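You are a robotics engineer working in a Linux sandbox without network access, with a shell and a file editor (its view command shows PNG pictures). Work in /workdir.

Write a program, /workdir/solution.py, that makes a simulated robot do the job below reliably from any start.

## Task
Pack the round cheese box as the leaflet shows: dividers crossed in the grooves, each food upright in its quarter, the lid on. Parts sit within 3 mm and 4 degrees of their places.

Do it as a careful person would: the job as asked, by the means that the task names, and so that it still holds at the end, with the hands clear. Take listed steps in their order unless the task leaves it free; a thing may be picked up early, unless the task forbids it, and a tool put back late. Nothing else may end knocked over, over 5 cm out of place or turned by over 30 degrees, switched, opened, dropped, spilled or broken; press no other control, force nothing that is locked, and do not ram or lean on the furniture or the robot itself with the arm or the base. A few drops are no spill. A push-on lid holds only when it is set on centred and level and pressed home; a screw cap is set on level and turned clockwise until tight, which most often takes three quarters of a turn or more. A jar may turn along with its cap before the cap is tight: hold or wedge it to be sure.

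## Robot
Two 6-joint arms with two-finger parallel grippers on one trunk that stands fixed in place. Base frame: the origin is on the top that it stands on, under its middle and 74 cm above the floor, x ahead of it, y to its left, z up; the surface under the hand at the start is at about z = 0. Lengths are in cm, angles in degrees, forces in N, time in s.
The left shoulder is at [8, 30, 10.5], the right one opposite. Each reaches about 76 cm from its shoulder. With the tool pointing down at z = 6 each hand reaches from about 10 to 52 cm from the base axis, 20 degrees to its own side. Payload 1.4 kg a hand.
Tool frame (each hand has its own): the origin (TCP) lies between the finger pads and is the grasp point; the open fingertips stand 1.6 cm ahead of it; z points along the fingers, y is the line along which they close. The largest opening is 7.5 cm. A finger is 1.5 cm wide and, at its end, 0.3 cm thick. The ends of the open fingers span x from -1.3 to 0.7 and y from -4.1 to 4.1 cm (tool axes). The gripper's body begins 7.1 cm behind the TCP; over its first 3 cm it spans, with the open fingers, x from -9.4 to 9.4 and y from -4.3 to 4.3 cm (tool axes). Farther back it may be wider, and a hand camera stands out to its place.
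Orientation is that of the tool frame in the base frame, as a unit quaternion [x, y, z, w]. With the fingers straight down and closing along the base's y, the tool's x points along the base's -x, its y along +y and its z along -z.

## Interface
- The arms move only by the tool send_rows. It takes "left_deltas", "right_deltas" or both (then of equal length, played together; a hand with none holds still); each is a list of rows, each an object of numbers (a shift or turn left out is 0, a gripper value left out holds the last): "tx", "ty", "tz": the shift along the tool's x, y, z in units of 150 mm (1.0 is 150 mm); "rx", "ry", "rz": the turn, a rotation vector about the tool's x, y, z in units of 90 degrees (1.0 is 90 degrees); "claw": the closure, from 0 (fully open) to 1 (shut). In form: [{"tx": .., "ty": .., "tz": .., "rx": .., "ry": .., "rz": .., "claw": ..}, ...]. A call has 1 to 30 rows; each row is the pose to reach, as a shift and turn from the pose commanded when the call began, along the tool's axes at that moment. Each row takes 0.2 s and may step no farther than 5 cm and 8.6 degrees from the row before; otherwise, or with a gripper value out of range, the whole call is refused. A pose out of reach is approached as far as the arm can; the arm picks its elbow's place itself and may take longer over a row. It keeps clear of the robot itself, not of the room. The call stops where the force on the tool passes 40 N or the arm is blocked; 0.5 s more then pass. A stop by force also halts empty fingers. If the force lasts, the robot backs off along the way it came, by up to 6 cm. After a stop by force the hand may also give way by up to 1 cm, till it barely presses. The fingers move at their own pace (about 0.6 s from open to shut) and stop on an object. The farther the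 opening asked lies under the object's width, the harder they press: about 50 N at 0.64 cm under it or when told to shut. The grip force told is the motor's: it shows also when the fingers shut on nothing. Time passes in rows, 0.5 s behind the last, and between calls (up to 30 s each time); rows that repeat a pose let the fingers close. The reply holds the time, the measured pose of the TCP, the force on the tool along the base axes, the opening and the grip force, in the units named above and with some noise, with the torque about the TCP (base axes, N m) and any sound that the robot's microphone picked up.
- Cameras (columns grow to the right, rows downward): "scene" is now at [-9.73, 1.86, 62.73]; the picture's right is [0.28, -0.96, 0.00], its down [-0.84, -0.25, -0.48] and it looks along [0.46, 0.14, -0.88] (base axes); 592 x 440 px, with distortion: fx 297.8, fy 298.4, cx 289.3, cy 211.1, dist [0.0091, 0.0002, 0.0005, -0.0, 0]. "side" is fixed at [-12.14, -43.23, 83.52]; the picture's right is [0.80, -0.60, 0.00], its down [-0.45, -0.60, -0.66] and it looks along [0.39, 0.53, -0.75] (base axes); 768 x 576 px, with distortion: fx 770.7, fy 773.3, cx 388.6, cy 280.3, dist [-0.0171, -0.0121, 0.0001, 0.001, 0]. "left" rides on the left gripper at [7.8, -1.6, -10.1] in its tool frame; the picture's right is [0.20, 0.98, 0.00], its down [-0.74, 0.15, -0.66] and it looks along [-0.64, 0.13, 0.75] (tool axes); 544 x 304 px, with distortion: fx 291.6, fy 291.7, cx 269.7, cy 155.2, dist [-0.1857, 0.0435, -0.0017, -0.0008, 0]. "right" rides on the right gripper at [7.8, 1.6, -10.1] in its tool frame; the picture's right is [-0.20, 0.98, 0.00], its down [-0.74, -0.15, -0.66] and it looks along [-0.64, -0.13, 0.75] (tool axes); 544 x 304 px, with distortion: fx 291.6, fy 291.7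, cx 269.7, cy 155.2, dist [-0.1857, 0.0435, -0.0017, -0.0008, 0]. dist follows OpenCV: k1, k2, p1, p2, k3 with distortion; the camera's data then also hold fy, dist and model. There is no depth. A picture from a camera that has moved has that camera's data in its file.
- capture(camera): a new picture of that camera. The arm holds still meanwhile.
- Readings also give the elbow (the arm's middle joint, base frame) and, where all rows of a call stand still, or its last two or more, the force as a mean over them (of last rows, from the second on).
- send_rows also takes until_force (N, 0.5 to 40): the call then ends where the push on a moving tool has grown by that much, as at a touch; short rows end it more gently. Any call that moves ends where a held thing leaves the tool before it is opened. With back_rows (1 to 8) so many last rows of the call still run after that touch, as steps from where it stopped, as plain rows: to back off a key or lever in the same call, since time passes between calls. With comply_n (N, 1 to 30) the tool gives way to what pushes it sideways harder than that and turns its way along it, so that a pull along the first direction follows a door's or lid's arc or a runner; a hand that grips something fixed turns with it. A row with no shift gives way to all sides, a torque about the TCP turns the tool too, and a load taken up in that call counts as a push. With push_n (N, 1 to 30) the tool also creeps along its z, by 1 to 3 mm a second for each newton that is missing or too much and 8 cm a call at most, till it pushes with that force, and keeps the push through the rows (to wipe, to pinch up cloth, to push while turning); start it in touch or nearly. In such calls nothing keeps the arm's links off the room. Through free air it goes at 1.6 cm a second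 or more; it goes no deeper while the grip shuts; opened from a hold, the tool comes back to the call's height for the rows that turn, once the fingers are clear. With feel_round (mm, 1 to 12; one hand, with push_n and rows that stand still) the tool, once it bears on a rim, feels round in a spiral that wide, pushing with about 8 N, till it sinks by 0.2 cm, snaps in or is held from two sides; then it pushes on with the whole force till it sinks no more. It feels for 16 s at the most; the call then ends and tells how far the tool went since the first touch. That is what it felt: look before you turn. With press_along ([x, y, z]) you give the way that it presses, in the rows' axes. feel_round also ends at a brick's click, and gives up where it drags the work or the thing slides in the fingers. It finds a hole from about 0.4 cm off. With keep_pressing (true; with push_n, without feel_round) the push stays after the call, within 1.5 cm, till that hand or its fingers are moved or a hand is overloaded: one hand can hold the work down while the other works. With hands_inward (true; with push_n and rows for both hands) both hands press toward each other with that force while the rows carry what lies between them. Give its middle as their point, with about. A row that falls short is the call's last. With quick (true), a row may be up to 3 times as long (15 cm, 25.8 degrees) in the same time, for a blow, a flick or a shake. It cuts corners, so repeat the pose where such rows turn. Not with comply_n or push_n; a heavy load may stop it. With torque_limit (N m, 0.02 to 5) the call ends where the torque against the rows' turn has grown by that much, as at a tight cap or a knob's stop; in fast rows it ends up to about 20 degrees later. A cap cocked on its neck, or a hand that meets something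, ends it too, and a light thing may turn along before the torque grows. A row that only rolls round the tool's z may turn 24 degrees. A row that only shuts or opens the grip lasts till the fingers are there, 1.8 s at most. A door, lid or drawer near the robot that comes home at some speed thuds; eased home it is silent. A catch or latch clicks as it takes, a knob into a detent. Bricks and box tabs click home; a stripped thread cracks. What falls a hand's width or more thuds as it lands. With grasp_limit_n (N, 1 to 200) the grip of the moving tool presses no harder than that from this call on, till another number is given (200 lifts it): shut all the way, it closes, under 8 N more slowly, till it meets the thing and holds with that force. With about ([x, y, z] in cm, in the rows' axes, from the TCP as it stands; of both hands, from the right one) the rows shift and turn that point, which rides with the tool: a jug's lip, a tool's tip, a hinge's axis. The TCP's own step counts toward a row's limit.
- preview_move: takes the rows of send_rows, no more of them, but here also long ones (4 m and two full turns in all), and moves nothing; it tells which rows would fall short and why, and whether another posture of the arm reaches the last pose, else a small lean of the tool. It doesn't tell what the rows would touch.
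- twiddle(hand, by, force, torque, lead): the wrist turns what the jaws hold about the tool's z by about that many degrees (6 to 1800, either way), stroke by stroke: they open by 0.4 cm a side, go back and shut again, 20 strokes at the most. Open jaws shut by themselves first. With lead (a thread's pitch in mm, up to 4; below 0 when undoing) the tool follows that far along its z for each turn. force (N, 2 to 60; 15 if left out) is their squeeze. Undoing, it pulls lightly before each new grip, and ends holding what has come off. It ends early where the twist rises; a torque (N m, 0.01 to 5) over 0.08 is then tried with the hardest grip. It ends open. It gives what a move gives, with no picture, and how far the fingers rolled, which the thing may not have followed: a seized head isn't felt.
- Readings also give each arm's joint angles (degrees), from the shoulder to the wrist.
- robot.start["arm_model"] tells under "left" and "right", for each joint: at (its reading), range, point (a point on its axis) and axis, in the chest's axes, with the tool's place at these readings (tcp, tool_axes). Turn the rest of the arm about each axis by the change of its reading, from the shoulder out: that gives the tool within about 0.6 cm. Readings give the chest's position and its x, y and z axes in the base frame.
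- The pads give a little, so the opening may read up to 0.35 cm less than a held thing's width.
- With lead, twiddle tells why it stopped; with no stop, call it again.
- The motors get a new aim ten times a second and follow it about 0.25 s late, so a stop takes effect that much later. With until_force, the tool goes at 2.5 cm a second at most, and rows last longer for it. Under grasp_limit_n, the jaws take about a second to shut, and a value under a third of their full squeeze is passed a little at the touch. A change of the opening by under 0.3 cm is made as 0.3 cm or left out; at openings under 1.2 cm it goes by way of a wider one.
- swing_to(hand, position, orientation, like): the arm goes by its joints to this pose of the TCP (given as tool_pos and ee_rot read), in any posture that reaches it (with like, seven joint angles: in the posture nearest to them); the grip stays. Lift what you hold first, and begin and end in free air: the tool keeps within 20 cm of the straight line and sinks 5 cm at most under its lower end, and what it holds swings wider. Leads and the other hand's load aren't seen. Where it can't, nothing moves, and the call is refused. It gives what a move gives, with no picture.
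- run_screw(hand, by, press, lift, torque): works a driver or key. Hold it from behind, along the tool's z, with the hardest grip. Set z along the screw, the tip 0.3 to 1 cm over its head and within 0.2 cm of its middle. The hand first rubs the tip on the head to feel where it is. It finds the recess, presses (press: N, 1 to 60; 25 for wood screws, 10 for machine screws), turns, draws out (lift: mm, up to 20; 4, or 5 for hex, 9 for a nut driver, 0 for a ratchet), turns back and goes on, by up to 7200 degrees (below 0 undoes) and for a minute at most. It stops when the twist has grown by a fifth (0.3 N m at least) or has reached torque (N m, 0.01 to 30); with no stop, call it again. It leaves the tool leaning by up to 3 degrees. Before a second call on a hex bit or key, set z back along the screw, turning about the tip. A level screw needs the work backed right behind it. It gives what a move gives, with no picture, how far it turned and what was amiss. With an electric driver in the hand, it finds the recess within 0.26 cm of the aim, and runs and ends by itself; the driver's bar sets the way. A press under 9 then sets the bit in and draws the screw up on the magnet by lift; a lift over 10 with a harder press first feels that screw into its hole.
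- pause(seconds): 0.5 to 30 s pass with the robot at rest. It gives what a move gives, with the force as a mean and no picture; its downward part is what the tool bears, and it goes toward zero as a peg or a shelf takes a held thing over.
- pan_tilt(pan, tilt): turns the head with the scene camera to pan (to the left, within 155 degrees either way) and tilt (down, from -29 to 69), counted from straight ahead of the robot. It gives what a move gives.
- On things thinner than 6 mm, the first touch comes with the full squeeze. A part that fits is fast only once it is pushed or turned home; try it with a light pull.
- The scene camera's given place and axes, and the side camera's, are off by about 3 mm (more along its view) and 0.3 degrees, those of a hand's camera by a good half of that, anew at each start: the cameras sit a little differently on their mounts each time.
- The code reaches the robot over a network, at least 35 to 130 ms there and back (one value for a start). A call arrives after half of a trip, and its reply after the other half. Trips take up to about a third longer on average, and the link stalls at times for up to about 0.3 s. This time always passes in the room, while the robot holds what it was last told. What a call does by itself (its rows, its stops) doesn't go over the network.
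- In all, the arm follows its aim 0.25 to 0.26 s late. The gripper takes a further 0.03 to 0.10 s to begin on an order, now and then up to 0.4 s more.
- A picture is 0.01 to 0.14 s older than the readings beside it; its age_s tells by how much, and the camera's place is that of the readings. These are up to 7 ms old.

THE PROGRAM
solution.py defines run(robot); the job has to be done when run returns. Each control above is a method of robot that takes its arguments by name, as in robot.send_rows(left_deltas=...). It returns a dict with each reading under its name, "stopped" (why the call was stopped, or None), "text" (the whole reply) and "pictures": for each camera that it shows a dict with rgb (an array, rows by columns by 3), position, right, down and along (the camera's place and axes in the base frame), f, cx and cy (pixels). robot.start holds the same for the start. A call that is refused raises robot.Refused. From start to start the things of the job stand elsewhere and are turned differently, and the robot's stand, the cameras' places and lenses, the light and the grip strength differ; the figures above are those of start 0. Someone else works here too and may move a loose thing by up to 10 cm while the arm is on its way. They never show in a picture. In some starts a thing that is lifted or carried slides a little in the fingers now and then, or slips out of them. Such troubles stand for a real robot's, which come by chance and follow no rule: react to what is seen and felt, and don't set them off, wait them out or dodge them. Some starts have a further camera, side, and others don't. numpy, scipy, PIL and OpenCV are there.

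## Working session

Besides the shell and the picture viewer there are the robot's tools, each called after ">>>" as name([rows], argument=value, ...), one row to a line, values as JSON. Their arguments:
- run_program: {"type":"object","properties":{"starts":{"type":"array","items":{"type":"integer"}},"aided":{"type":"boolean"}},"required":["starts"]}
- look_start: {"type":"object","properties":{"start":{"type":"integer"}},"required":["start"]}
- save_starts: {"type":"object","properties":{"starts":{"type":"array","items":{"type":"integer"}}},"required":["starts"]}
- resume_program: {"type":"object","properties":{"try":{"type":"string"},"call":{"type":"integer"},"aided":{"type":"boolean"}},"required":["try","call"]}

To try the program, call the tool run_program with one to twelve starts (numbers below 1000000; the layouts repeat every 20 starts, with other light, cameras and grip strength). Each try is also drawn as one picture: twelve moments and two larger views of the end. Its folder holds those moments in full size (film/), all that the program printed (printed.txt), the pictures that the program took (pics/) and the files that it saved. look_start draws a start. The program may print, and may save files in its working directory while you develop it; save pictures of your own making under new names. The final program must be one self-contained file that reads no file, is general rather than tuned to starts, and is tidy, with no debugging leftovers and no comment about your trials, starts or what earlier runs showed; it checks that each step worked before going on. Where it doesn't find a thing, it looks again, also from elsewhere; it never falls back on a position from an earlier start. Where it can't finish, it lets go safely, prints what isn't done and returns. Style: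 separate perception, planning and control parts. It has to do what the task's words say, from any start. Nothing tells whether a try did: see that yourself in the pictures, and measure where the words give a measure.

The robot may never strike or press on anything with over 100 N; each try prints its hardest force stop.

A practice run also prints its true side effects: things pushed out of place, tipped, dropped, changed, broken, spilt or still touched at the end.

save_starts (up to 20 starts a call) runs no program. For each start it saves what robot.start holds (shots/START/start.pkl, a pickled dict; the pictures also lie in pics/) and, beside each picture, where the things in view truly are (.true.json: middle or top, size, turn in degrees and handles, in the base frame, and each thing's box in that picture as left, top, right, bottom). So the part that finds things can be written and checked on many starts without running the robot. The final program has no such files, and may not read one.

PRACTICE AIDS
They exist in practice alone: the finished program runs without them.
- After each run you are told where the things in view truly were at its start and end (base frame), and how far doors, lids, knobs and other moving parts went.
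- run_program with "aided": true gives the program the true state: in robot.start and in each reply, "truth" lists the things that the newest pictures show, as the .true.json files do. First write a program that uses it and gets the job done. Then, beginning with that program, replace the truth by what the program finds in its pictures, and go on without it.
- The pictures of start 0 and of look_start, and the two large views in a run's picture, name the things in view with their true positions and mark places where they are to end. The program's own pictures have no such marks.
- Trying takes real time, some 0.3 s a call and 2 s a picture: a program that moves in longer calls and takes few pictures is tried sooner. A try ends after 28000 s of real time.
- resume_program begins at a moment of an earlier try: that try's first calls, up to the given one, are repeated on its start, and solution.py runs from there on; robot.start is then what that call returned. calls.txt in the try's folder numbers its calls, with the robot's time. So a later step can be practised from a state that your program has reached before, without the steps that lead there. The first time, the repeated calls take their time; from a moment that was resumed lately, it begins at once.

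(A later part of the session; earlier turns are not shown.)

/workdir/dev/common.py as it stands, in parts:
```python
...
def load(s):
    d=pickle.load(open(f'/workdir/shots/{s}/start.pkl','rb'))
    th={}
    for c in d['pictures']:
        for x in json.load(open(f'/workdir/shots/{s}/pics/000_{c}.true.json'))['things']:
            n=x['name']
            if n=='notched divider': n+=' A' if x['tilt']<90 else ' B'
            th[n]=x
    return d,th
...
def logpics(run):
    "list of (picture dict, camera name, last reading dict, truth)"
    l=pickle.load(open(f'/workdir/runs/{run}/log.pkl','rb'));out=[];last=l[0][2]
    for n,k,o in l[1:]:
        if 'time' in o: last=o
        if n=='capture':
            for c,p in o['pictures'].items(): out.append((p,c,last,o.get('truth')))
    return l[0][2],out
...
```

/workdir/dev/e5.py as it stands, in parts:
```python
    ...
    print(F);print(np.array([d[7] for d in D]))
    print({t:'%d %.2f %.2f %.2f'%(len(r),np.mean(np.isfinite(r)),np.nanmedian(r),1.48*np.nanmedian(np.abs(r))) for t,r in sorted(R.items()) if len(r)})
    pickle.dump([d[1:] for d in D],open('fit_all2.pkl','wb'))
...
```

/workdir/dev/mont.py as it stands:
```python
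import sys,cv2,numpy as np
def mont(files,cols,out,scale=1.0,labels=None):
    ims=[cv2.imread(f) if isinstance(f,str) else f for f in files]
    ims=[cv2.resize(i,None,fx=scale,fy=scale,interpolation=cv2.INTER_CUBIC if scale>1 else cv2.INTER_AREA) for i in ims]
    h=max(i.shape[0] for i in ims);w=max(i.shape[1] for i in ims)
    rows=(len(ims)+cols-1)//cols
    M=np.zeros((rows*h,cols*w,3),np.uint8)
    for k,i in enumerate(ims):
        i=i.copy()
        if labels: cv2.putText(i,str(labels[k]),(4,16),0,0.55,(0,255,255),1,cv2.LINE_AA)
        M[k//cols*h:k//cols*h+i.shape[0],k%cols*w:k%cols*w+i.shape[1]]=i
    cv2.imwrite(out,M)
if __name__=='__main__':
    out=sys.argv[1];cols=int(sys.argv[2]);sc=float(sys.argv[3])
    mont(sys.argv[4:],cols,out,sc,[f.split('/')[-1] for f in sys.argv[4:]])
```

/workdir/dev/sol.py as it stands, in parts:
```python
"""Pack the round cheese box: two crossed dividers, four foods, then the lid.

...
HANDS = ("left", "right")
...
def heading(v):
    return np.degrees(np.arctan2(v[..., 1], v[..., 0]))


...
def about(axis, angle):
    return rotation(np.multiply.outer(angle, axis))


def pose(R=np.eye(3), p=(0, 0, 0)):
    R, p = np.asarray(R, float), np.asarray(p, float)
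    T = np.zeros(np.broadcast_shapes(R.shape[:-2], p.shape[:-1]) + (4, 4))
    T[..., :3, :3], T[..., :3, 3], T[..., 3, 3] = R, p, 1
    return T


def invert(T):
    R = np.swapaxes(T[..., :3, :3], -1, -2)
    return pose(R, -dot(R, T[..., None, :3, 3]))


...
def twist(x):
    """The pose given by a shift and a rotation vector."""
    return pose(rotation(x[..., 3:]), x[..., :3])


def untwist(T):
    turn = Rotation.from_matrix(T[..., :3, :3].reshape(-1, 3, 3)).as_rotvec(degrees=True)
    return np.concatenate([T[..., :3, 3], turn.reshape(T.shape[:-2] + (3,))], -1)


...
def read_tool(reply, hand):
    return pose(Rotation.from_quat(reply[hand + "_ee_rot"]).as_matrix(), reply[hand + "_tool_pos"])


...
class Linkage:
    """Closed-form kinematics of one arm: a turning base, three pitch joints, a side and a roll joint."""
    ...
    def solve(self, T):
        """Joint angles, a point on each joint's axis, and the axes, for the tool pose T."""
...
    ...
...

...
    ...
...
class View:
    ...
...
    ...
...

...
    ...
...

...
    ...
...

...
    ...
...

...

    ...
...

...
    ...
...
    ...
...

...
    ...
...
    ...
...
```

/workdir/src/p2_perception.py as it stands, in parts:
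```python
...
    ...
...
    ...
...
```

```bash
            rows.append(edges_along(core + fillet * normal, tangent, normal, ANY))
    distance = np.hypot(*eye[:2])
    if distance > radius + 1:
        for side in level(heading(eye) + np.array([-1, 1]) * np.degrees(np.arccos(radius / distance))):
            rows.append(line_edges(side * radius + (low + fillet) * Z, side * radius + (high - fillet) * Z,
                                   max(2, round(2 * (high - low))), side, ANY))
    return np.vstack(rows)


def patches_at(points, colour):
    return np.hstack([points, np.tile(colour, (len(points), 1))])


def block_distance(points, centre, half):
    gap = np.abs(points - centre) - half
    return np.linalg.norm(np.maximum(gap, 0), axis=-1) + np.minimum(gap.max(-1), 0)


def drum_distance(points, radius, low, high, bore=None):
    r = np.hypot(points[..., 0], points[..., 1])
    radial = r - radius if bore is None else np.maximum(r - radius, bore - r)
    axial = np.maximum(low - points[..., 2], points[..., 2] - high)
    return np.hypot(np.maximum(radial, 0), np.maximum(axial, 0)) + np.minimum(np.maximum(radial, axial), 0)


class Thing:
    """A shape that can be found in pictures and kept clear of."""

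    name = ""
    radius = height = 0.0
    symmetry = 0  # the least turn about z that leaves it unchanged; 0 for a round thing

    def edges(self, eye):
        """The edges that show from the eye, which is given in the thing's frame."""
        raise NotImplementedError

    def patches(self, eye):
        """Spots of known colour that show from the eye."""
        raise NotImplementedError

    def distance(self, points):
        """Signed distance from the thing's surface."""
        return drum_distance(points, self.radius, 0, self.height)

    def outline(self):
        """Points round its underside."""
        return spokes(16) * self.radius


class Box(Thing):
    name, radius, height = "box", 8.7, 5.6
    bore, floor, rib_radius, rib_top = 8.33, 0.42, 7.54, 4.8
    band = (-0.95, -0.5, -0.12, 0.45, 0.2, 0.16)

    def __init__(self):
        self.grooves_known = False

    def shows_inside(self, eye, edges):
        points = edges[:, :3]
        at_rim = points + (eye - points) * ((self.height - points[:, 2]) / (eye[2] - points[:, 2]))[:, None]
        return edges[np.hypot(at_rim[:, 0], at_rim[:, 1]) < self.bore - 0.2]

    def groove_edges(self, eye):
        rows = [np.zeros((0, 12))]
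        for out in level(np.arange(4) * 90.0):
            if out @ eye < 5.5:
                for side in (np.cross(Z, out), np.cross(out, Z)):
                    for offset, across in ((0.264, side), (0.70, -side)):
                        foot = out * self.rib_radius + side * offset
                        rows.append(line_edges(foot + Z, foot + 4.1 * Z, 12, across, BRIGHTER))
        return self.shows_inside(eye, np.vstack(rows))

    def edges(self, eye):
        out = spokes(120)
        far, near, floor = out[out @ eye < 6], out[out @ eye > 11], out[::2][out[::2] @ eye < 5]
        rows = [ring_edges(far, self.bore, self.height, far, BRIGHTER),
                ring_edges(out, self.radius, self.height, out, ANY),
                ring_edges(near, 8.75, 1.226, Z, GREENER), ring_edges(near, 8.75, 3.309, -Z, GREENER),
                self.shows_inside(eye, ring_edges(floor, self.bore, self.floor, -floor, BRIGHTER))]
        return np.vstack(rows + [self.groove_edges(eye)] * self.grooves_known)

    def patches(self, eye):
        return np.vstack([patches_at(facing(spokes(24), eye, 8.75) * 8.75 + 2.27 * Z, self.band),
                          patches_at(spokes(12) * 8.52 + self.height * Z, (0.1, 0, 0, 0.5, 0.08, 0.12))])

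    def distance(self, points):
        ribs = np.stack([np.abs(points[..., :2]).max(-1), np.abs(points[..., :2]).min(-1), points[..., 2]], -1)
        return np.minimum.reduce([drum_distance(points, self.radius, 0, self.height, self.bore),
                                  drum_distance(points, self.radius, 0, self.floor),
                                  block_distance(ribs, (8.0, 0, 2.4), (0.45, 0.7, 2.4))])


class Leaflet(Thing):
    """The leaflet's foot runs along x, and it leans back towards y."""

    name, radius, height, symmetry = "leaflet", 21.0, 26.5, 360
    slope = about(-X, 29)
    paper = (0.2, -0.1, -0.18, 0.25, 0.04, 0.05)

    def edges(self, eye):
        up, half = self.slope[:, 2], self.radius * X
        return np.vstack([line_edges(0.4 * up - half, 0.4 * up + half, 40, up, (0.4, -0.45, -0.8))]
                         + [line_edges(s * half + up, s * half + 12 * up, 12, s * X, ANY) for s in (-1, 1)])

    def patches(self, eye):
        row = np.outer(np.linspace(-19.5, 19.5, 10), X)
        return np.vstack([patches_at(row + 2.2 * self.slope[:, 2], self.paper),
                          patches_at(row[::3] - 1.5 * Y, WOOD),
                          patches_at(np.outer((-23, 23), X) + Y, WOOD)])

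    def distance(self, points):
        return block_distance(points @ self.slope, (0, 5, 15), (self.radius, 5, 16))


class Part(Thing):
    """A thing to be packed."""

    width = 0.0    # between the fingers
    squeeze = 0.0  # of the grip
    seat = None    # its pose in the packed box, whose x points right and y away from the robot

    def grips(self):
        """Tool poses in the part's frame to choose from, and how well each holds it."""
        raise NotImplementedError

    def turns(self):
        """Turns about z that leave it unchanged."""
        return pose(about(Z, np.arange(0.0, 360, self.symmetry or 7.5)))


class Divider(Part):
    radius, height, width, symmetry, squeeze = 8.2, 4.4, 0.4, 180, 40
    colour = (-0.6, 0.1, 0.08, 0.45, 0.07, 0.1)

    def __init__(self, name, notch_up, yaw):
        self.name, self.notch_up = name, notch_up
        self.seat = pose(about(Z, yaw), Box.floor * Z)

    def notch_edges(self, eye, up):
        y, (low, high) = np.sign(eye[1]) * 0.2, (2.4, 4.1) if up else (0.3, 2.0)
        return np.vstack([line_edges((x, y, low), (x, y, high), 5, X, ANY) for x in (-0.27, 0.27)])

    def edges(self, eye):
        near, top = np.sign(eye[1]) * 0.2, self.height
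        rows = [self.notch_edges(eye, self.notch_up)]
        for s in (-1, 1):
            rows += [line_edges((0.8 * s, -near, top), (7.8 * s, -near, top), 18, -near * Y, ANY),
                     line_edges((0.8 * s, near, top), (7.8 * s, near, top), 18, -near * Y, BRIGHTER)]
            if abs(eye[1]) > 1:
                rows.append(line_edges((0.8 * s, near, 0), (7.8 * s, near, 0), 18, -Z, ANY))
            end = s * self.radius * X + (-near if s * eye[0] > self.radius else near) * Y
            rows.append(line_edges(end + 0.4 * Z, end + 4.0 * Z, 12, s * X, ANY))
        return np.vstack(rows)

    def patches(self, eye):
        x, z = grid((-7.4, -5, -2.5, 2.5, 5, 7.4), (2.0, 3.6))
        return patches_at(np.c_[x, np.sign(eye[1]) * 0.2 + 0 * x, z], self.colour)

    def distance(self, points):
        return block_distance(points, (0, 0, self.height / 2), (self.radius, self.width / 2, self.height / 2))

    def outline(self):
        return np.outer(np.linspace(-self.radius, self.radius, 17), X)

    def grips(self):
        offset, pitch = grid((-3.2, -2.6, 2.6, 3.2), np.arange(-10.0, 41, 5))
        tips = np.c_[offset, 0 * offset, 0 * offset + self.height - 2.1]
        merit = -np.abs(pitch - 18) / 60 - np.abs(offset) / 10 + 0.1 * (offset > 0)
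        return tool_pose(tips, 0, pitch) @ pose(p=-FINGER[0, 0] * Z), merit


class Food(Part):
    """A round food; rings are its printed edges: radius, height and the change of tone upwards."""

    def __init__(self, name, quarter, radius, height, fillet, squeeze, top, side, rings=()):
        self.name, self.radius, self.height, self.fillet = name, radius, height, fillet
        self.top, self.side, self.rings = top, side, rings
        self.width, self.squeeze = 2 * radius, squeeze
        self.seat = pose(p=(3.25 * quarter[0], 3.25 * quarter[1], Box.floor))

    def silhouette(self, eye):
        return drum_edges(eye, self.radius, 0, self.height, self.fillet)

    def edges(self, eye):
        near = facing(spokes(40), eye, self.radius)
        return np.vstack([self.silhouette(eye)]
                         + [ring_edges(near, r, z, Z, change) for r, z, change in self.rings])

    def patches(self, eye):
        z, colour = self.side
        return np.vstack([patches_at(spokes(8) * (self.radius - 0.7) + self.height * Z, self.top),
                          patches_at(facing(spokes(12), eye, self.radius) * self.radius + z * Z, colour)])

    def grips(self):
        shift, depth, pitch = grid((-0.4, 0.0, 0.4), (1.3, 1.7), np.arange(10.0, 41, 5))
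        tips = np.c_[shift, 0 * shift, self.height - depth]
        merit = -np.abs(pitch - 20) / 100 - np.abs(shift) / 4 + depth / 4
        return tool_pose(tips, 0, pitch) @ pose(p=-FINGER[0, 0] * Z), merit


class Jar(Food):
    cap_radius, cap_foot = 2.03, 3.33

    def silhouette(self, eye):
        return np.vstack([drum_edges(eye, self.cap_radius, self.cap_foot, self.height, 0.05, foot=False),
                          drum_edges(eye, self.radius, 0, 3.2, 0.2, top=False)])


class Lid(Part):
    name, radius, height, width, squeeze = "lid", 9.14, 4.0, 2.54, 40
    top, knob_foot = 1.62, 2.5
    seat = pose(p=4.4 * Z)

    def edges(self, eye):
        out = spokes(100)
        near = facing(out, eye, self.radius)
        return np.vstack([drum_edges(eye, self.width / 2, self.knob_foot, self.height, 0.25, count=24),
                          ring_edges(out, self.radius, self.top, out, ANY),
                          ring_edges(near, self.radius, 0, Z, ANY),
                          ring_edges(out, 7.29, self.top, out, GREENER),
                          ring_edges(out, 7.64, self.top, -out, GREENER)])

    def patches(self, eye):
        return np.vstack([patches_at(spokes(4) * 0.6 + self.height * Z, (-0.7, 0.12, -0.1, 0.45, 0.1, 0.12)),
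                          patches_at(spokes(8) * 8.4 + self.top * Z, (0.2, -0.01, 0.03, 0.35, 0.06, 0.09))])

    def distance(self, points):
        return np.minimum(drum_distance(points, self.radius, 0, self.top),
                          drum_distance(points, self.width / 2, 0, self.height))

    def grips(self):
        pitch = np.arange(5.0, 36, 5)
        return tool_pose((self.top + 0.65) * Z, 0, pitch) @ pose(p=-FINGER[0, 0] * Z), -np.abs(pitch - 18) / 60


def leaflet_steps():
    """The parts in the order in which the leaflet packs them, each with its seat."""
    red, white = (-0.6, 0.7, -0.22, 0.6, 0.3, 0.12), (0.25, -0.11, -0.17, 0.45, 0.05, 0.07)
    return [
        Divider("divider with its notch up", True, 0),
        Divider("divider with its notch down", False, 90),
        Food("cheddar", (1, 1), 2.28, 3.72, 0.28, 6, red, (2.0, red)),
        Food("crackers", (-1, 1), 2.155, 4.05, 0.05, 6,
             (0.12, 0.08, 0.18, 0.35, 0.06, 0.08), (2.0, (-0.7, -0.6, -0.6, 0.6, 0.3, 0.25)),
             [(2.15, 1.15, -YELLOWER), (2.15, 2.85, YELLOWER), (2.13, 4.03, BRIGHTER)]),
        Food("goat cheese", (-1, -1), 2.1, 3.5, 0.15, 5, white, (2.4, (-0.1, -0.08, -0.14, 0.45, 0.06, 0.08))),
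        Jar("jar", (1, -1), 2.09, 4.27, 0.05, 12,
            (-0.2, 0.1, 0.58, 0.7, 0.12, 0.25), (1.5, (-0.3, -0.07, -0.12, 0.6, 0.08, 0.12)),
            [(2.09, 0.67, BRIGHTER), (2.09, 2.28, -BRIGHTER), (2.03, 3.33, YELLOWER)]),
        Lid(),
    ]


E
cat > p2_perception.py <<'E'
# ======================================================================================
# Perception: finding a shape in one picture
# ======================================================================================

TONE_MIX = np.array([[0.3, 1, 0], [0.55, -1, 1], [0.15, 0, -1]], np.float32)
GAMMA = 2.4

Fit = namedtuple("Fit", "pose information pull edges_seen edges_found colour")


class View:
    """One picture, with its lens and a mask of the pixels that the robot itself doesn't cover."""

    def __init__(self, camera, picture):
        self.camera, self.read_pose = camera, read_camera(picture)
        self.focal = np.array([picture["f"], picture.get("fy", picture["f"])])
        self.centre = np.array([picture["cx"], picture["cy"]])
        self.distortion = picture.get("dist", np.zeros(5))
        rgb = picture["rgb"].astype(np.float32)
        self.light = cv2.GaussianBlur(((rgb + 14) / 128) ** GAMMA, (0, 0), 0.6)
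        tone = np.log(cv2.GaussianBlur(rgb, (0, 0), 0.6) + 20) @ TONE_MIX
        wood = tone[::4, ::4][(tone[::4, ::4] > (4.2, 0.1, 0.2)).all(-1)]
        self.tone = tone - (np.median(wood, 0) if len(wood) > 200 else np.float32((5.0, 0.2, 0.3)))
        self.free = np.zeros(rgb.shape[:2], np.uint8)
        self.free[2:-2, 2:-2] = 1

    def project(self, T, points):
        q = apply(T, points)
        depth = np.maximum(q[..., 2], 0.5)
        x, y = q[..., 0] / depth, q[..., 1] / depth
        k1, k2, p1, p2, k3 = self.distortion
        r2 = np.minimum(x * x + y * y, 4)
        k = 1 + r2 * (k1 + r2 * (k2 + r2 * k3))
        return np.stack([x * k + 2 * p1 * x * y + p2 * (r2 + 2 * x * x),
                         y * k + p1 * (r2 + 2 * y * y) + 2 * p2 * x * y], -1) * self.focal + self.centre

    @staticmethod
    def sample(image, pixels, mode=cv2.INTER_LINEAR):
        flat = pixels.reshape(-1, 2).astype(np.float32)
        rows = np.resize(flat, (len(flat) // 1024 + 1, 1024, 2))
        values = cv2.remap(image, rows, None, mode).reshape((-1,) + image.shape[2:])
        return values[:len(flat)].reshape(pixels.shape[:-1] + image.shape[2:])

    def shows(self, pixels):
        return self.sample(self.free, pixels, cv2.INTER_NEAREST) > 0

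    def hide(self, T, points, margin=4):
        """Mask the convex hull of the points, if they lie before the camera."""
        if apply(T, points)[:, 2].min() > 0.5:
            hull = cv2.convexHull(np.round(self.project(T, points)).astype(np.int32))
            cv2.fillConvexPoly(self.free, hull, 0)
            cv2.polylines(self.free, [hull], True, 0, 2 * margin)

    def normals(self, T, edges):
        """Where the edges lie in the picture, and the unit vectors across them."""
        pixels = self.project(T, edges[:, :3])
        along = self.project(T, edges[:, :3] + 0.01 * edges[:, 3:6]) - pixels
        across = self.project(T, edges[:, :3] + 0.01 * edges[:, 6:9]) - pixels
        normal = unit(along[..., ::-1] * (-1, 1))
        return pixels, normal * np.where(dot(normal, across) < 0, -1, 1)[..., None]


def edge_strength(step, change):
    return np.where(change.any(-1), dot(step, change), np.linalg.norm(step, axis=-1))


def mean_seen(values, seen, unseen=0.25):
    """The mean over the last axis, drawn towards a middling value where little is seen."""
    weights = np.where(seen, 1, 0.35)
    return (np.where(seen, values, unseen) * weights).sum(-1) / np.maximum(weights.sum(-1), 1e-6)


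def edge_score(view, T, edges, span):
    pixels, normal = view.normals(T, edges)
    step = view.sample(view.tone, pixels + span * normal) - view.sample(view.tone, pixels - span * normal)
    return mean_seen(np.clip(edge_strength(step, edges[:, 9:]) / 0.2, -0.5, 1), view.shows(pixels))


def colour_match(view, T, patches):
    pixels = view.project(T, patches[:, :3])
    off = (view.sample(view.tone, pixels) - patches[:, 3:6]) / patches[:, 6:]
    return np.exp(-dot(off, off) / 4), view.shows(pixels)


def thinned(rows, count):
    return rows[::max(1, round(len(rows) / count))]


def match_edges(view, T, edges, reach):
    """Look across each edge for the nearest clear step of tone; gives pixels, normals and weights."""
    pixels, normal = view.normals(T, edges)
    offsets = np.arange(-reach - 1.5, reach + 1.6, 0.5)
    line = pixels[:, None] + offsets[:, None] * normal[:, None]
    light = sum(view.sample(view.light, line + k * normal[:, None, ::-1] * (-1, 1)) for k in (-1.2, 0, 1.2))
    profile = light / (light.mean(1, keepdims=True) + 1e-4) @ TONE_MIX / GAMMA
    strength = edge_strength(profile[:, 4:] - profile[:, :-4], edges[:, None, 9:])
    before, at, after, offsets = strength[:, :-2], strength[:, 1:-1], strength[:, 2:], offsets[3:-3]
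    peaks = (at >= before) & (at > after) & view.shows(line[:, 3:-3])
    appeal = peaks * np.sqrt(np.maximum(at, 0)) * np.exp(-0.5 * (offsets / reach) ** 2)
    best = np.arange(len(edges)), appeal.argmax(1)
    shift = offsets[best[1]] + 0.25 * (before - after)[best] / np.minimum((before - 2 * at + after)[best], -1e-6)
    weight = np.clip((at[best] - 0.025) / 0.08, 0, 1) * (appeal[best] > 0)
    return pixels + (shift * (weight > 0))[:, None] * normal, normal, weight


class Search:
    """Finds a thing near its expected pose in the camera's frame.

    spread is the covariance of that pose, as a twist in the thing's frame. unblocked tells
    which of some points in that frame no other thing hides.
    """

    def __init__(self, view, thing, expected, spread, unblocked):
        self.view, self.thing, self.unblocked = view, thing, unblocked
        self.expected, self.spread = expected, spread

    def pose_at(self, x):
        return self.expected @ twist(x)

    def model(self, T):
        eye = invert(T)[:3, 3]
        return [rows[self.unblocked(rows[:, :3])] for rows in (self.thing.edges(eye), self.thing.patches(eye))]

    def rough(self, random):
        """A likely twist, by sampling ever closer round the best poses so far."""
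        edges, patches = self.model(self.expected)
        edges, root = thinned(edges, 90), np.linalg.cholesky(self.spread)
        pixels = self.view.project(self.pose_at(np.vstack([np.zeros(6), root.T])), edges[:, :3])
        blur = np.sqrt(np.median(((pixels[1:] - pixels[0]) ** 2).sum((0, 2))))
        best, step = np.zeros((1, 6)), 1.4
        while step * blur > 2.5:
            draws = best[random.integers(len(best), size=700)] + step * random.standard_normal((700, 6))
            draws = np.vstack([best, draws])
            T = self.pose_at(draws @ root.T)
            score = (edge_score(self.view, T, edges, np.clip(step * blur / 5, 1.5, 4))
                     + 0.6 * mean_seen(*colour_match(self.view, T, patches)) - 0.004 * dot(draws, draws))
            best, step = draws[np.argsort(-score)[:12]], step * 0.45
        return root @ best[0]

    def refine(self, x):
        """Fit the edges robustly, starting from the twist x."""
        view, prior = self.view, np.linalg.inv(self.spread)
        for reach in (5, 4, 3, 2, 2):
            edges, patches = self.model(self.pose_at(x))
            edges = edges[view.shows(view.project(self.pose_at(x), edges[:, :3]))]
            if len(edges) < 12:
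                return None
            target, normal, weight = match_edges(view, self.pose_at(x), edges, reach)
            nudged = self.pose_at(x) @ twist(np.vstack([np.zeros(6), 1e-3 * np.eye(6)]))
            offsets = dot(view.project(nudged, edges[:, :3]) - target, normal)
            residual, J, step = offsets[0], (offsets[1:] - offsets[0]).T / 1e-3, np.zeros(6)
            for scale in np.geomspace(reach, max(0.6, reach / 5), 8):
                weighted = J.T * weight / (1 + ((residual + J @ step) / scale) ** 2) ** 2 / max(1, scale) ** 2
                step = -np.linalg.solve(weighted @ J + prior, weighted @ residual + prior @ x)
            x, residual = untwist(self.pose_at(x) @ twist(step)), residual + J @ step
        match, seen = colour_match(view, self.pose_at(x), patches)
        return Fit(self.pose_at(x), weighted @ J, -weighted @ residual, len(edges),
                   np.mean(np.minimum(2 * weight, 1) * (np.abs(residual) < 1)),
                   match[seen].mean() if seen.sum() > 2 else np.nan)

    def run(self, random):
        """The best fit, or None if too little of the thing is in view to judge."""
        edges = self.model(self.expected)[0]
        if self.view.shows(self.view.project(self.expected, edges[:, :3])).sum() < 16:
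            return None
        starts = [np.zeros(6), self.rough(random), self.rough(random)]
        fits = [self.refine(x) for k, x in enumerate(starts) if k == 0 or x.any()]
        return max(filter(None, fits), default=None, key=fit_merit)


def fit_merit(fit):
    return fit.edges_found + 0.5 * np.nan_to_num(fit.colour, nan=0.4)


def is_sound(fit):
    return fit is not None and fit.edges_found > 0.45 and not fit.colour < 0.3


def scan_table(view, world, thing, count=5):
    """The likeliest upright poses of the thing anywhere on the table; world is seen from the camera."""
    eye = invert(world)[:3, 3]
    x, y = grid(np.arange(6, 58, 0.6), np.arange(-42, 72, 0.6))
    spots = np.c_[x, y, 0 * x + TRAY_FLOOR / 2]
    yaws = {0: [0.0], 180: np.arange(-84.0, 90, 6), 360: np.arange(-44.0, 45, 4)}[thing.symmetry]
    model_eye = np.array([0, -35.0, eye[2]])
    edges, patches = thinned(thing.edges(model_eye), 80), thing.patches(model_eye)
    shortlist = []
    for yaw in yaws:
        T = pose(about(Z, heading(spots - eye) - 90 + yaw), spots)
        colour = mean_seen(*colour_match(view, world @ T, patches), unseen=0.1)
        keep = np.argsort(-colour)[:3000 // len(yaws)]
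        shortlist.append((T[keep], colour[keep]))
    T, colour = map(np.concatenate, zip(*shortlist))
    T = T[np.argsort(-colour - edge_score(view, world @ T, edges, 1.6))]
    found = []
    while len(T) and len(found) < count:
        found.append(T[0])
        T = T[np.linalg.norm(T[:, :2, 3] - T[0, :2, 3], axis=1) > 2.5]
    return found


def find_trays(view, world):
    """Outlines of the trays on the table."""
    x, y = np.meshgrid(np.arange(0, 60, 0.5), np.arange(-50, 80, 0.5), indexing="ij")
    pixels = view.project(world, np.stack([x, y, 0 * x + TRAY_FLOOR], -1))
    tone = view.sample(view.tone, pixels)
    blue = ((tone[..., 1] < -0.15) & (tone[..., 2] < -0.2) & view.shows(pixels)).astype(np.uint8)
    count, labels = cv2.connectedComponents(cv2.morphologyEx(blue, cv2.MORPH_OPEN, np.ones((2, 2), np.uint8)))
    return [cv2.convexHull(np.c_[x[labels == k], y[labels == k]].astype(np.float32))
            for k in range(1, count) if (labels == k).sum() > 240]


# ======================================================================================
# Perception: the belief about where everything truly is
# ======================================================================================

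class Belief:
    """An extended Kalman filter over the things' poses and the errors of the arms and cameras.

    The arms' readings are off by degrees, so each picture of a thing also calibrates the arm
    that took it. A thing's pose is kept relative to its carrier: the table (None), the box or
    a hand. Methods that take x work on a stack of states, which gives their derivatives.
    """

    PLAY = np.array([0.08, 0.08, 0.1, 0.15, 0.25, 0.25])  # joint errors that change as the arm moves

    def __init__(self, start, linkages):
        self.linkages = linkages
        self.mean, self.cov, self.slots = np.zeros(0), np.zeros((0, 0)), {}
        self.carrier, self.anchor = {}, {}
        self.reading = {hand: read_tool(start, hand) for hand in HANDS}
        self.opening = {hand: start[hand + "_grip_width"] for hand in HANDS}
        self.head = read_camera(start["pictures"]["scene"])
        self.reset("scene", [0.3, 0.3, 0.5, 0.3, 0.3, 0.3])
        for hand in HANDS:
            self.reset((hand, "offset"), [1, 1, 1.2, 2, 3, 3.5])
            self.reset((hand, "flex"), [0.01, 0.1, 0.15, 0.4, 0.6, 0.3], [0, 0.1, 0.2, 0.6, 1, 0.5])
            self.reset((hand, "play"), self.PLAY)
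            self.reset((hand, "shift"), [1, 1, 1])
            self.reset((hand, "mount"), [0.17, 0.17, 0.2, 0.2, 0.2, 0.2])

    def reset(self, key, sigma, mean=0.0):
        if key not in self.slots:
            self.slots[key] = slice(len(self.mean), len(self.mean) + len(sigma))
            self.mean, self.cov = np.pad(self.mean, (0, len(sigma))), np.pad(self.cov, (0, len(sigma)))
        slot = self.slots[key]
        self.mean[slot], self.cov[slot], self.cov[:, slot] = mean, 0, 0
        self.loosen(key, sigma)

    def loosen(self, key, sigma):
        self.cov[self.slots[key], self.slots[key]] += np.diag(np.square(sigma))

    def value(self, key, x):
        return (self.mean if x is None else x)[..., self.slots[key]]

    def note_reading(self, hand, reading):
        step = untwist(invert(self.reading[hand]) @ reading)
        kept = np.exp(-(np.linalg.norm(step[:3]) + np.linalg.norm(step[3:]) / 3) / 12)
        slot = self.slots[hand, "play"]
        self.mean[slot] *= kept
        self.cov[slot] *= kept
        self.cov[:, slot] *= kept
        self.loosen((hand, "play"), self.PLAY * np.sqrt(1 - kept ** 2))
        self.reading[hand] = reading

    def tool(self, hand, x=None, reading=None):
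        """The true pose of the tool."""
        T = self.reading[hand] if reading is None else reading
        _, points, axes = self.linkages[hand].solve(T)
        errors = (self.value((hand, "offset"), x) + self.value((hand, "play"), x)
                  + self.value((hand, "flex"), x) * self.linkages[hand].gravity(T))
        for joint in range(5, -1, -1):
            R = about(axes[joint], errors[..., joint])
            T = pose(R, points[joint] - R @ points[joint]) @ T
        return pose(p=self.value((hand, "shift"), x)) @ T

    def reading_for(self, hand, target):
        """What the arm reads when its tool truly is at the target."""
        reading = target
        for _ in range(4):
            reading = reading @ invert(self.tool(hand, reading=reading)) @ target
        return reading

    def camera(self, name, x=None):
        if name == "scene":
            return self.head @ twist(self.value("scene", x))
        return self.tool(name, x) @ self.linkages[name].mount @ twist(self.value((name, "mount"), x))

    def place(self, item, x=None):
        """The true pose of the table (None), a hand or a thing."""
        if item is None:
            return np.eye(4)
        if item in HANDS:
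            return self.tool(item, x)
        return self.place(self.carrier[item], x) @ self.anchor[item] @ twist(self.value(item, x))

    def relative(self, item, to, x=None):
        return invert(self.place(to, x)) @ self.place(item, x)

    def things(self):
        return list(self.carrier)

    def put(self, thing, T, sigma, carrier=None):
        """Begin anew with the thing at the true pose T."""
        self.anchor[thing] = invert(self.place(carrier)) @ T
        self.carrier[thing] = carrier
        self.reset(thing, sigma)

    def forget(self, thing):
        self.carrier.pop(thing, None)

    def hand_over(self, thing, carrier, sigma):
        """The thing stays where it is, give or take sigma, and moves with the carrier from now on."""
        anchor, J = self.linearise(lambda x: self.relative(thing, carrier, x))
        change = np.eye(len(self.mean))
        change[self.slots[thing]] = J
        self.cov = change @ self.cov @ change.T
        self.carrier[thing], self.anchor[thing], self.mean[self.slots[thing]] = carrier, anchor, 0
        self.loosen(thing, sigma)

    def linearise(self, function):
        T = function(self.mean + np.vstack([0 * self.mean, 1e-4 * np.eye(len(self.mean))]))
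        return T[0], untwist(invert(T[0]) @ T[1:]).T / 1e-4

    def fuse(self, function, measured, information, pull=np.zeros(6), noise=np.zeros((6, 6))):
        """Take in a measurement of the pose function(x), given in information form."""
        before = self.mean
        for _ in range(3):
            T, J = self.linearise(lambda x: invert(measured) @ function(x))
            error = untwist(T) + J @ (before - self.mean)
            gain = self.cov @ J.T @ np.linalg.inv(np.eye(6) + information @ (J @ self.cov @ J.T + noise))
            self.mean = before + gain @ (pull - information @ error)
        self.cov = self.cov - gain @ information @ J @ self.cov
        self.cov = (self.cov + self.cov.T) / 2

    def constrain(self, thing, to, measured, sigma):
        """Take in that the thing has this pose relative to a carrier; sigma may be infinite."""
        self.fuse(lambda x: self.relative(thing, to, x), measured, np.diag(np.array(sigma, float) ** -2))


class Vision:
    """Takes pictures and feeds what they show into the belief."""

    def __init__(self, robot, belief):
        self.robot, self.belief = robot, belief
        self.random = np.random.default_rng(0)
        self.trays = []

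    def capture(self, camera):
        return self.view(camera, self.robot.capture(camera=camera)["pictures"][camera])

    def view(self, camera, picture):
        belief, view = self.belief, View(camera, picture)
        if camera in HANDS:
            belief.note_reading(camera, view.read_pose @ invert(belief.linkages[camera].mount))
        else:
            belief.head = view.read_pose
        world = invert(belief.camera(camera))
        for hand in HANDS:
            T = world @ belief.tool(hand)
            for finger in finger_corners(FINGER[:, 0], belief.opening[hand]):
                for sections in zip(finger, finger[1:]):
                    view.hide(T, np.vstack(sections), 5 if hand == camera else 3)
            view.hide(T, PALM)
            if hand != camera:
                for centre, radius in zip(*belief.linkages[hand].links(belief.tool(hand))):
                    view.hide(pose(p=apply(world, centre[None])[0]), spokes(12) * radius * 0.9, 1)
        return view

    def unblocked(self, view, thing, T):
        """A test for points of the thing at the true pose T: does no other thing hide them?"""
        belief = self.belief
        eye = belief.camera(view.camera)[:3, 3]
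        others = [(other, invert(belief.place(other))) for other in belief.things()
                  if other is not thing and not isinstance(other, Leaflet)]
        steps = np.arange(0.5, 14, 0.3)[:, None]

        def test(points):
            points = apply(T, points)
            rays = points[:, None] + unit(eye - points)[:, None] * steps
            clear = np.ones(len(points), bool)
            for other, frame in others:
                local = apply(frame, rays)
                if len(points) and np.linalg.norm(local[..., :2], axis=-1).min() < other.radius + 0.2:
                    clear &= other.distance(local).min(1) > 0.08
            return clear
        return test

    def noise(self, view, thing, T):
        """Covariance of a fit's error from small faults in the model and the lens."""
        eye = invert(T)[:3, 3]
        distance = np.linalg.norm(eye)
        bias = 0.01 + 0.15 * distance / view.focal[0]
        noise = np.diag([1.5 * bias] * 3 + [np.degrees(bias / thing.radius)] * 3) ** 2
        noise[:3, :3] += np.outer(eye, eye) * (bias / thing.radius) ** 2
        return noise

    def search(self, view, thing):
        belief = self.belief
        expected, J = belief.linearise(lambda x: invert(belief.camera(view.camera, x)) @ belief.place(thing, x))
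        spread = J @ belief.cov @ J.T + self.noise(view, thing, expected)
        return Search(view, thing, expected, spread, self.unblocked(view, thing, belief.place(thing)))

    def observe(self, view, thing):
        """Update the belief from the picture. True: seen; False: not there; None: out of view."""
        belief, search = self.belief, self.search(view, thing)
        fit = search.run(self.random)
        if fit is None:
            return None
        off = untwist(invert(search.expected) @ fit.pose)
        if not is_sound(fit) or off @ np.linalg.solve(search.spread, off) > 50:
            return False
        belief.fuse(lambda x: invert(belief.camera(view.camera, x)) @ belief.place(thing, x),
                    fit.pose, fit.information, fit.pull, self.noise(view, thing, fit.pose))
        return True

    def support(self, spot):
        """The height of the tray or table under the spot."""
        on_tray = any(cv2.pointPolygonTest(tray, (float(spot[0]), float(spot[1])), False) > 0
                      for tray in self.trays)
        return TRAY_FLOOR if on_tray else 0.0

    def discover(self, view, thing):
        """Look for a thing all over the table, where no known thing stands; True if it was found."""
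        belief, sigma = self.belief, [0.5, 0.5, 0.03, 0.1, 0.1, 3 if thing.symmetry else 0.01]
        belief.forget(thing)
        taken = [(other, invert(belief.place(other))) for other in belief.things()]
        options = []
        for T in scan_table(view, invert(belief.camera(view.camera)), thing):
            T[2, 3] = self.support(T[:2, 3]) if isinstance(thing, Part) else 0
            middle = T[None, :3, 3] + 0.5 * thing.height * Z
            if all(other.distance(apply(frame, middle))[0] > 1.2 for other, frame in taken):
                belief.put(thing, T, sigma)
                fit = self.search(view, thing).run(self.random)
                if is_sound(fit):
                    options.append((fit_merit(fit), belief.camera(view.camera) @ fit.pose))
        if options:
            T = max(options, key=lambda option: option[0])[1]
            belief.put(thing, pose(about(Z, heading(T[:, 0])), (*T[:2, 3], self.support(T[:2, 3]))), sigma)
            if self.observe(view, thing):
                return True
        belief.forget(thing)
        return False

    def find_grooves(self, view, box):
        """Turn the box's frame so that its x runs through the grooves to the robot's right."""
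        belief = self.belief
        T, world = belief.place(box), invert(belief.camera(view.camera))
        options = []
        for yaw in np.arange(-135, -45, 0.5):
            turned = pose(about(Z, yaw), T[:3, 3])
            edges = box.groove_edges(invert(world @ turned)[:3, 3])
            pixels, normal = view.normals(world @ turned, edges)
            step = view.sample(view.tone, pixels + 1.5 * normal) - view.sample(view.tone, pixels - 1.5 * normal)
            options.append(((np.clip(step[:, 0], -0.3, 0.3) * view.shows(pixels)).sum(), yaw))
        support, yaw = max(options)
        if support < 4:
            return False
        belief.anchor[box] = belief.anchor[box] @ pose(about(Z, yaw - heading(T[:, 0])))
        belief.hand_over(box, None, [0.05, 0.05, 0, 0, 0, 1])
        box.grooves_known = True
        return True


E
cat > ../dev/build.py <<'E'
import glob,sys
src=''.join(open(f).read() for f in sorted(glob.glob('/workdir/src/p*.py'))).rstrip()+'\n'
open('/workdir/dev/sol.py','w').write(src)
if len(sys.argv)>1:
    if sys.argv[1]!='final':
        for f in sys.argv[1:]: src+='\n\n'+open(f'/workdir/dev/{f}.py').read()
    open('/workdir/solution.py','w').write(src)
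E
cd ../dev; python build.py; cat > t1.py <<'E'
from sol import *
import common,time
np.set_printoptions(precision=2,suppress=True,linewidth=200)
st,P=common.logpics('004_start3')
for h in HANDS:
    L=Linkage(st,h);print(L.wrist,L.base,L.shoulder,L.lengths,L.limits.T)
    for p,c,last,_ in P[::9]:
        T=read_tool(last,h);print(L.solve(T)[0],last[h+'_joint angles'],L.slack(T))
print([(i,c) for i,(p,c,l,t) in enumerate(P) if c=='scene'])
E
python t1.py
```

```text
[ -4.4    0.01 -16.63] [ 6. 30.  0.] (np.float64(2.000099997500125), np.float64(10.49)) [26.4  25.23  7.4 ] [[-120.    -88.03   22.    -74.26  -88.   -118.76]
 [ 120.    117.97  161.28  101.74   88.    117.24]]
[-0.33 25.16 62.12 93.86 -0.35 -0.33] [0.4, 25.1, 0.0, 75.9, 80.0, 89.7, 0.4] 7.8765093637747015
[-29.8  -14.53 109.22  62.85 -10.12 -29.35] [29.8, -14.5, 0.0, 123.0, 49.0, 79.9, 29.3] 38.88190275559536
[-39.48  13.49  76.41  90.2   -0.05  -8.88] [39.5, 13.4, 0.0, 90.3, 76.4, 90.0, 8.9] 11.533447424893936
[24.26  4.47 87.6  88.16  0.61 24.38] [-24.3, 4.3, 0.0, 101.5, 74.3, 90.6, -24.3] 13.580011011227867
[24.27  4.35 87.73 88.15  0.61 24.38] [-24.3, 4.3, 0.0, 101.5, 74.3, 90.6, -24.3] 13.58946998635362
[ -4.4   -0.   -16.63] [  6. -30.   0.] (np.float64(2.000099997500125), np.float64(10.49)) [26.41 25.23  7.4 ] [[-120.    -88.03   22.    -74.25  -87.3  -118.01]
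 [ 120.    117.97  161.27  101.75   88.7   117.99]]
[ 0.4  25.93 59.84 95.72  0.35  0.28] [0.4, 25.9, 0.0, 73.7, 81.9, 89.7, 0.3] 6.027048275549191
[ 0.49 25.93 59.84 95.72  0.35  0.25] [0.5, 25.9, 0.0, 73.7, 81.9, 89.6, 0.3] 6.02659167994878
[ 0.43 25.95 59.86 95.68  0.35  0.31] [0.4, 25.9, 0.0, 73.7, 81.9, 89.6, 0.3] 6.062842276650102
[ 74.    33.64  51.92  85.98 -28.3   71.51] [74.0, 33.6, 0.0, 65.7, 72.2, 118.3, 71.5] 15.766640914317804
[34.14  3.49 82.92 90.87 -9.23 74.07] [34.2, 3.5, 0.0, 96.7, 77.1, 99.2, 74.0] 10.876015553253282
[(0, 'scene'), (38, 'scene')]
```

```bash
cd /workdir/dev; cat > dbg.py <<'E'
import cv2,numpy as np
TN={'box':'round cheese box','divider with its notch up':'notched divider A','divider with its notch down':'notched divider B','cheddar':'waxed cheddar truckle','crackers':'cracker stack','goat cheese':'herb goat cheese','jar':'fig chutney jar','lid':'round box lid','leaflet':'picnic cheese box leaflet'}
def truth(o):
    th={}
    for x in o['truth']['things'] if isinstance(o['truth'],dict) else o['truth']:
        n=x['name']
        if n=='notched divider': n+=' A' if x['tilt']<90 else ' B'
        th[n]=x
    return th
def drawfit(im,v,search,T,col,sc=1):
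    e=search.model(T)[0];q=v.project(T,e[:,:3]);q=q[v.shows(q)]
    for a in q: cv2.circle(im,tuple(np.round((a+.5)*sc-.5).astype(int)),1 if sc>2 else 0,col,-1)
E
cat > t2.py <<'E'
from sol import *
import sol,common,time,sys
from dbg import *
from mont import mont
np.set_printoptions(precision=2,suppress=True,linewidth=200)
st,P=common.logpics(sys.argv[1]);th=truth(st)
B=Belief(st,{h:Linkage(st,h) for h in HANDS});V=Vision(None,B)
box=Box();parts=leaflet_steps();things=[box,Leaflet()]+parts
last_fit={}
orig=Search.run
def run(s,r):
    f=orig(s,r);last_fit[s.thing]=(s,f);return f
Search.run=run
ims=[]
for i,(p,c,last,_) in enumerate(P):
    if c=='side': continue
    for h in HANDS:
        if h!=c: B.note_reading(h,read_tool(last,h))
    t0=time.time();v=V.view(c,p);im=p['rgb'][...,::-1].copy();im[v.free==0]//=2;line=''
    if i==0:
        V.trays=find_trays(v,invert(B.camera(c)))
        for t in things:
            ok=V.discover(v,t);s,f=last_fit.get(t,(0,0))
            if ok: T=B.place(t);print(t.name,T[:3,3],round(heading(T[:,0]),1),th[TN[t.name]]['centre'],th[TN[t.name]]['yaw'],'%.2f %.2f'%(f.edges_found,f.colour));drawfit(im,v,s,f.pose,(0,255,0))
            else: print(t.name,'not found')
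    else:
        for t in B.things():
            if t.name=='leaflet': continue
            r=V.observe(v,t);s,f=last_fit[t]
            if t is box and r and not box.grooves_known and c!='scene':
                print('grooves',V.find_grooves(v,box),heading(B.place(box)[:,0]))
            if r is not None:
                off=untwist(invert(s.expected)@f.pose);line+=' %s%s(%d %.2f %.2f %.0f)'%(TN[t.name].replace('notched divider','')[:10].replace(' ','')[:8],'' if r else '!!',f.edges_seen,f.edges_found,f.colour,off@np.linalg.solve(s.spread,off))
                drawfit(im,v,s,f.pose,(0,255,0) if r else (0,0,255))
        print(i,c[0],'%.1fs'%(time.time()-t0),line)
    ims.append(im)
b=th['round cheese box'];W=pose(about(Z,b['yaw']),b['centre'][:2]+[0])@invert(B.place(box))
for t in B.things():
    T=W@B.place(t);print(t.name,T[:3,3],round(heading(T[:,0]),1),th[TN[t.name]]['centre'],th[TN[t.name]]['yaw'])
for k in B.slots:
    if isinstance(k,tuple) or k=='scene': print(k,B.value(k,None),np.sqrt(np.diag(B.cov))[B.slots[k]])
import pickle;pickle.dump(ims,open('ims.pkl','wb'))
E
python t2.py 004_start3
```

```text
box not found
leaflet not found
divider with its notch up not found
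divider with its notch down not found
cheddar not found
crackers not found
goat cheese not found
jar not found
lid not found
1 l 0.0s 
2 l 0.0s 
3 l 0.0s 
4 l 0.0s 
5 l 0.0s 
6 l 0.0s 
7 l 0.0s 
8 l 0.0s 
9 l 0.0s 
10 l 0.0s 
11 l 0.0s 
12 l 0.0s 
13 l 0.0s 
14 l 0.0s 
15 l 0.0s 
16 l 0.0s 
17 l 0.0s 
18 l 0.0s 
19 l 0.0s 
20 r 0.0s 
21 r 0.0s 
22 r 0.0s 
23 r 0.0s 
24 r 0.0s 
25 r 0.0s 
26 r 0.0s 
27 r 0.0s 
28 r 0.0s 
29 r 0.0s 
30 r 0.0s 
31 r 0.0s 
32 r 0.0s 
33 r 0.0s 
34 r 0.0s 
35 r 0.0s 
36 r 0.0s 
37 r 0.0s 
38 s 0.0s Traceback (most recent call last):
  File "/workdir/dev/t2.py", line 37, in <module>
    b=th['round cheese box'];W=pose(about(Z,b['yaw']),b['centre'][:2]+[0])@invert(B.place(box))
                                                                                  ~~~~~~~^^^^^
  File "/workdir/dev/sol.py", line 817, in place
    return self.place(self.carrier[item], x) @ self.anchor[item] @ twist(self.value(item, x))
                      ~~~~~~~~~~~~^^^^^^
KeyError: <sol.Box object at 0x7fc75def8050>
```

```bash
cd /workdir/dev; cat > t3.py <<'E'
from sol import *
import sol,common,time,sys
from dbg import *
np.set_printoptions(precision=2,suppress=True,linewidth=200)
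st,P=common.logpics('004_start3');th=truth(st)
B=Belief(st,{h:Linkage(st,h) for h in HANDS});V=Vision(None,B)
p,c,last,_=P[0]
for h in HANDS: B.note_reading(h,read_tool(last,h))
v=V.view(c,p);im=p['rgb'][...,::-1].copy();im[v.free==0]//=2
cv2.imwrite('m0.png',im)
for t in [Box()]+leaflet_steps():
    print(t.name,[T[:2,3] for T in scan_table(v,invert(B.camera(c)),t)],th[TN[t.name]]['centre'])
E
python t3.py
```

```text
box [array([30.6, 10.2]), array([30. ,  7.2]), array([31.2, 13.2]), array([28.8, 12. ]), array([27. ,  7.2])] [30.7, 10.2, 2.8]
divider with its notch up [array([ 39.6, -16.8]), array([ 44.4, -16.8]), array([ 45. , -19.8]), array([ 42., -18.]), array([ 39.6, -20.4])] [39.7, -17.1, 2.6]
divider with its notch down [array([ 39.6, -16.8]), array([ 44.4, -16.8]), array([ 45. , -19.8]), array([ 42., -18.]), array([ 39.6, -20.4])] [44.2, -17.2, 2.6]
cheddar [array([ 24. , -21.6]), array([ 25.8, -23.4]), array([ 21.6, -20.4]), array([ 21., -24.]), array([ 43.8, -18.6])] [23.4, -21.8, 2.3]
crackers [array([ 24. , -11.4]), array([53.4, 21. ]), array([24. , 10.2]), array([25.2,  6.6]), array([ 46.2, -10.8])] [23.6, -11.8, 2.5]
goat cheese [array([ 32.4, -22.2]), array([52.2, 27. ]), array([51. , 16.8]), array([52.2, -7.8]), array([49.8, 25.8])] [32.1, -22.0, 2.2]
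jar [array([ 33., -12.]), array([ 23.4, -11.4]), array([52.2, 21.6]), array([ 44.4, -18.6]), array([51.6,  1.8])] [32.3, -12.0, 2.6]
lid [array([33.6, 34.8]), array([33.6, 12. ]), array([34.2,  3. ]), array([37.2,  7.2]), array([28.2,  3. ])] [33.1, 34.8, 2.4]
```

View /workdir/dev/m0.png

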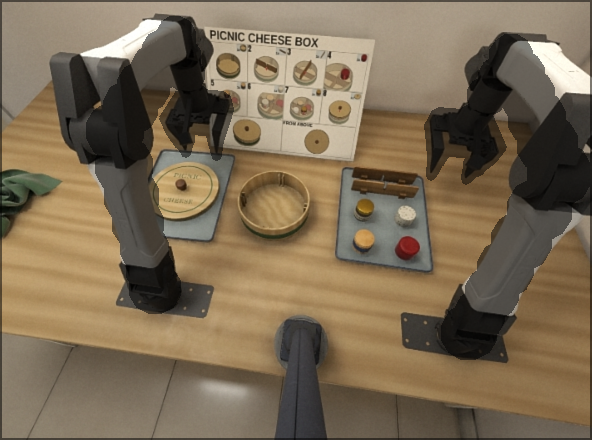

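```bash
cd /workdir/dev; cat >> t3.py <<'E'
t=Box();T=scan_table(v,invert(B.camera(c)),t)[0];T[2,3]=0
B.put(t,T,[.5,.5,.03,.1,.1,.01]);s=V.search(v,t);print(np.sqrt(np.diag(s.spread)),s.expected)
print(s.rough(V.random));f=s.refine(np.zeros(6));print(f)
E
python t3.py | tail -22
```

```text
box [array([30.6, 10.2]), array([30. ,  7.2]), array([31.2, 13.2]), array([28.8, 12. ]), array([27. ,  7.2])] [30.7, 10.2, 2.8]
divider with its notch up [array([ 39.6, -16.8]), array([ 44.4, -16.8]), array([ 45. , -19.8]), array([ 42., -18.]), array([ 39.6, -20.4])] [39.7, -17.1, 2.6]
divider with its notch down [array([ 39.6, -16.8]), array([ 44.4, -16.8]), array([ 45. , -19.8]), array([ 42., -18.]), array([ 39.6, -20.4])] [44.2, -17.2, 2.6]
cheddar [array([ 24. , -21.6]), array([ 25.8, -23.4]), array([ 21.6, -20.4]), array([ 21., -24.]), array([ 43.8, -18.6])] [23.4, -21.8, 2.3]
crackers [array([ 24. , -11.4]), array([53.4, 21. ]), array([24. , 10.2]), array([25.2,  6.6]), array([ 46.2, -10.8])] [23.6, -11.8, 2.5]
goat cheese [array([ 32.4, -22.2]), array([52.2, 27. ]), array([51. , 16.8]), array([52.2, -7.8]), array([49.8, 25.8])] [32.1, -22.0, 2.2]
jar [array([ 33., -12.]), array([ 23.4, -11.4]), array([52.2, 21.6]), array([ 44.4, -18.6]), array([51.6,  1.8])] [32.3, -12.0, 2.6]
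lid [array([33.6, 34.8]), array([33.6, 12. ]), array([34.2,  3. ]), array([37.2,  7.2]), array([28.2,  3. ])] [33.1, 34.8, 2.4]
[0.71 0.74 0.62 0.45 0.45 0.44] [[ 1.   -0.09 -0.   -3.8 ]
 [-0.08 -0.84 -0.54  0.21]
 [ 0.05  0.54 -0.84 75.1 ]
 [ 0.    0.    0.    1.  ]]
[-0.08  0.    0.17 -0.61 -0.29  0.28]
None
```

```bash
cd /workdir/dev; cat >> t3.py <<'E'
e,pa=s.model(s.expected);print(e.shape,pa.shape,t.edges(invert(s.expected)[:3,3]).shape,v.shows(v.project(s.expected,e[:,:3])).sum())
tg,n,w=match_edges(v,s.expected,e,5);print(w[::10],tg[::40],n[::40])
E
python t3.py | tail -22;  python -c "
import sys;sys.path.insert(0,'.')
from sol import *
print(twist(np.zeros(6)),untwist(np.eye(4)))"
```

```text
[0.71 0.74 0.62 0.45 0.45 0.44] [[ 1.   -0.09 -0.   -3.8 ]
 [-0.08 -0.84 -0.54  0.21]
 [ 0.05  0.54 -0.84 75.1 ]
 [ 0.    0.    0.    1.  ]]
[-0.08  0.    0.17 -0.61 -0.29  0.28]
None
(315, 12) (20, 9) (315, 12) 315
[1.   1.   1.   1.   1.   1.   1.   1.   1.   1.   1.   1.   1.   1.   1.   1.   1.   1.   1.   0.97 1.   1.   1.   0.69 1.   1.   1.   1.   1.   1.   1.   1.  ] [[306.9  196.1 ]
 [254.13 177.02]
 [296.5  178.68]
 [239.75 194.04]
 [284.51 227.96]
 [257.73 235.68]
 [245.15 220.05]
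 [303.1  216.33]] [[ 0.98 -0.19]
 [-0.49 -0.87]
 [ 0.56 -0.83]
 [-0.94 -0.34]
 [ 0.29  0.96]
 [ 0.41 -0.91]
 [-0.83  0.56]
 [ 0.88  0.47]]
[[1. 0. 0. 0.]
 [0. 1. 0. 0.]
 [0. 0. 1. 0.]
 [0. 0. 0. 1.]] [0. 0. 0. 0. 0. 0.]
```

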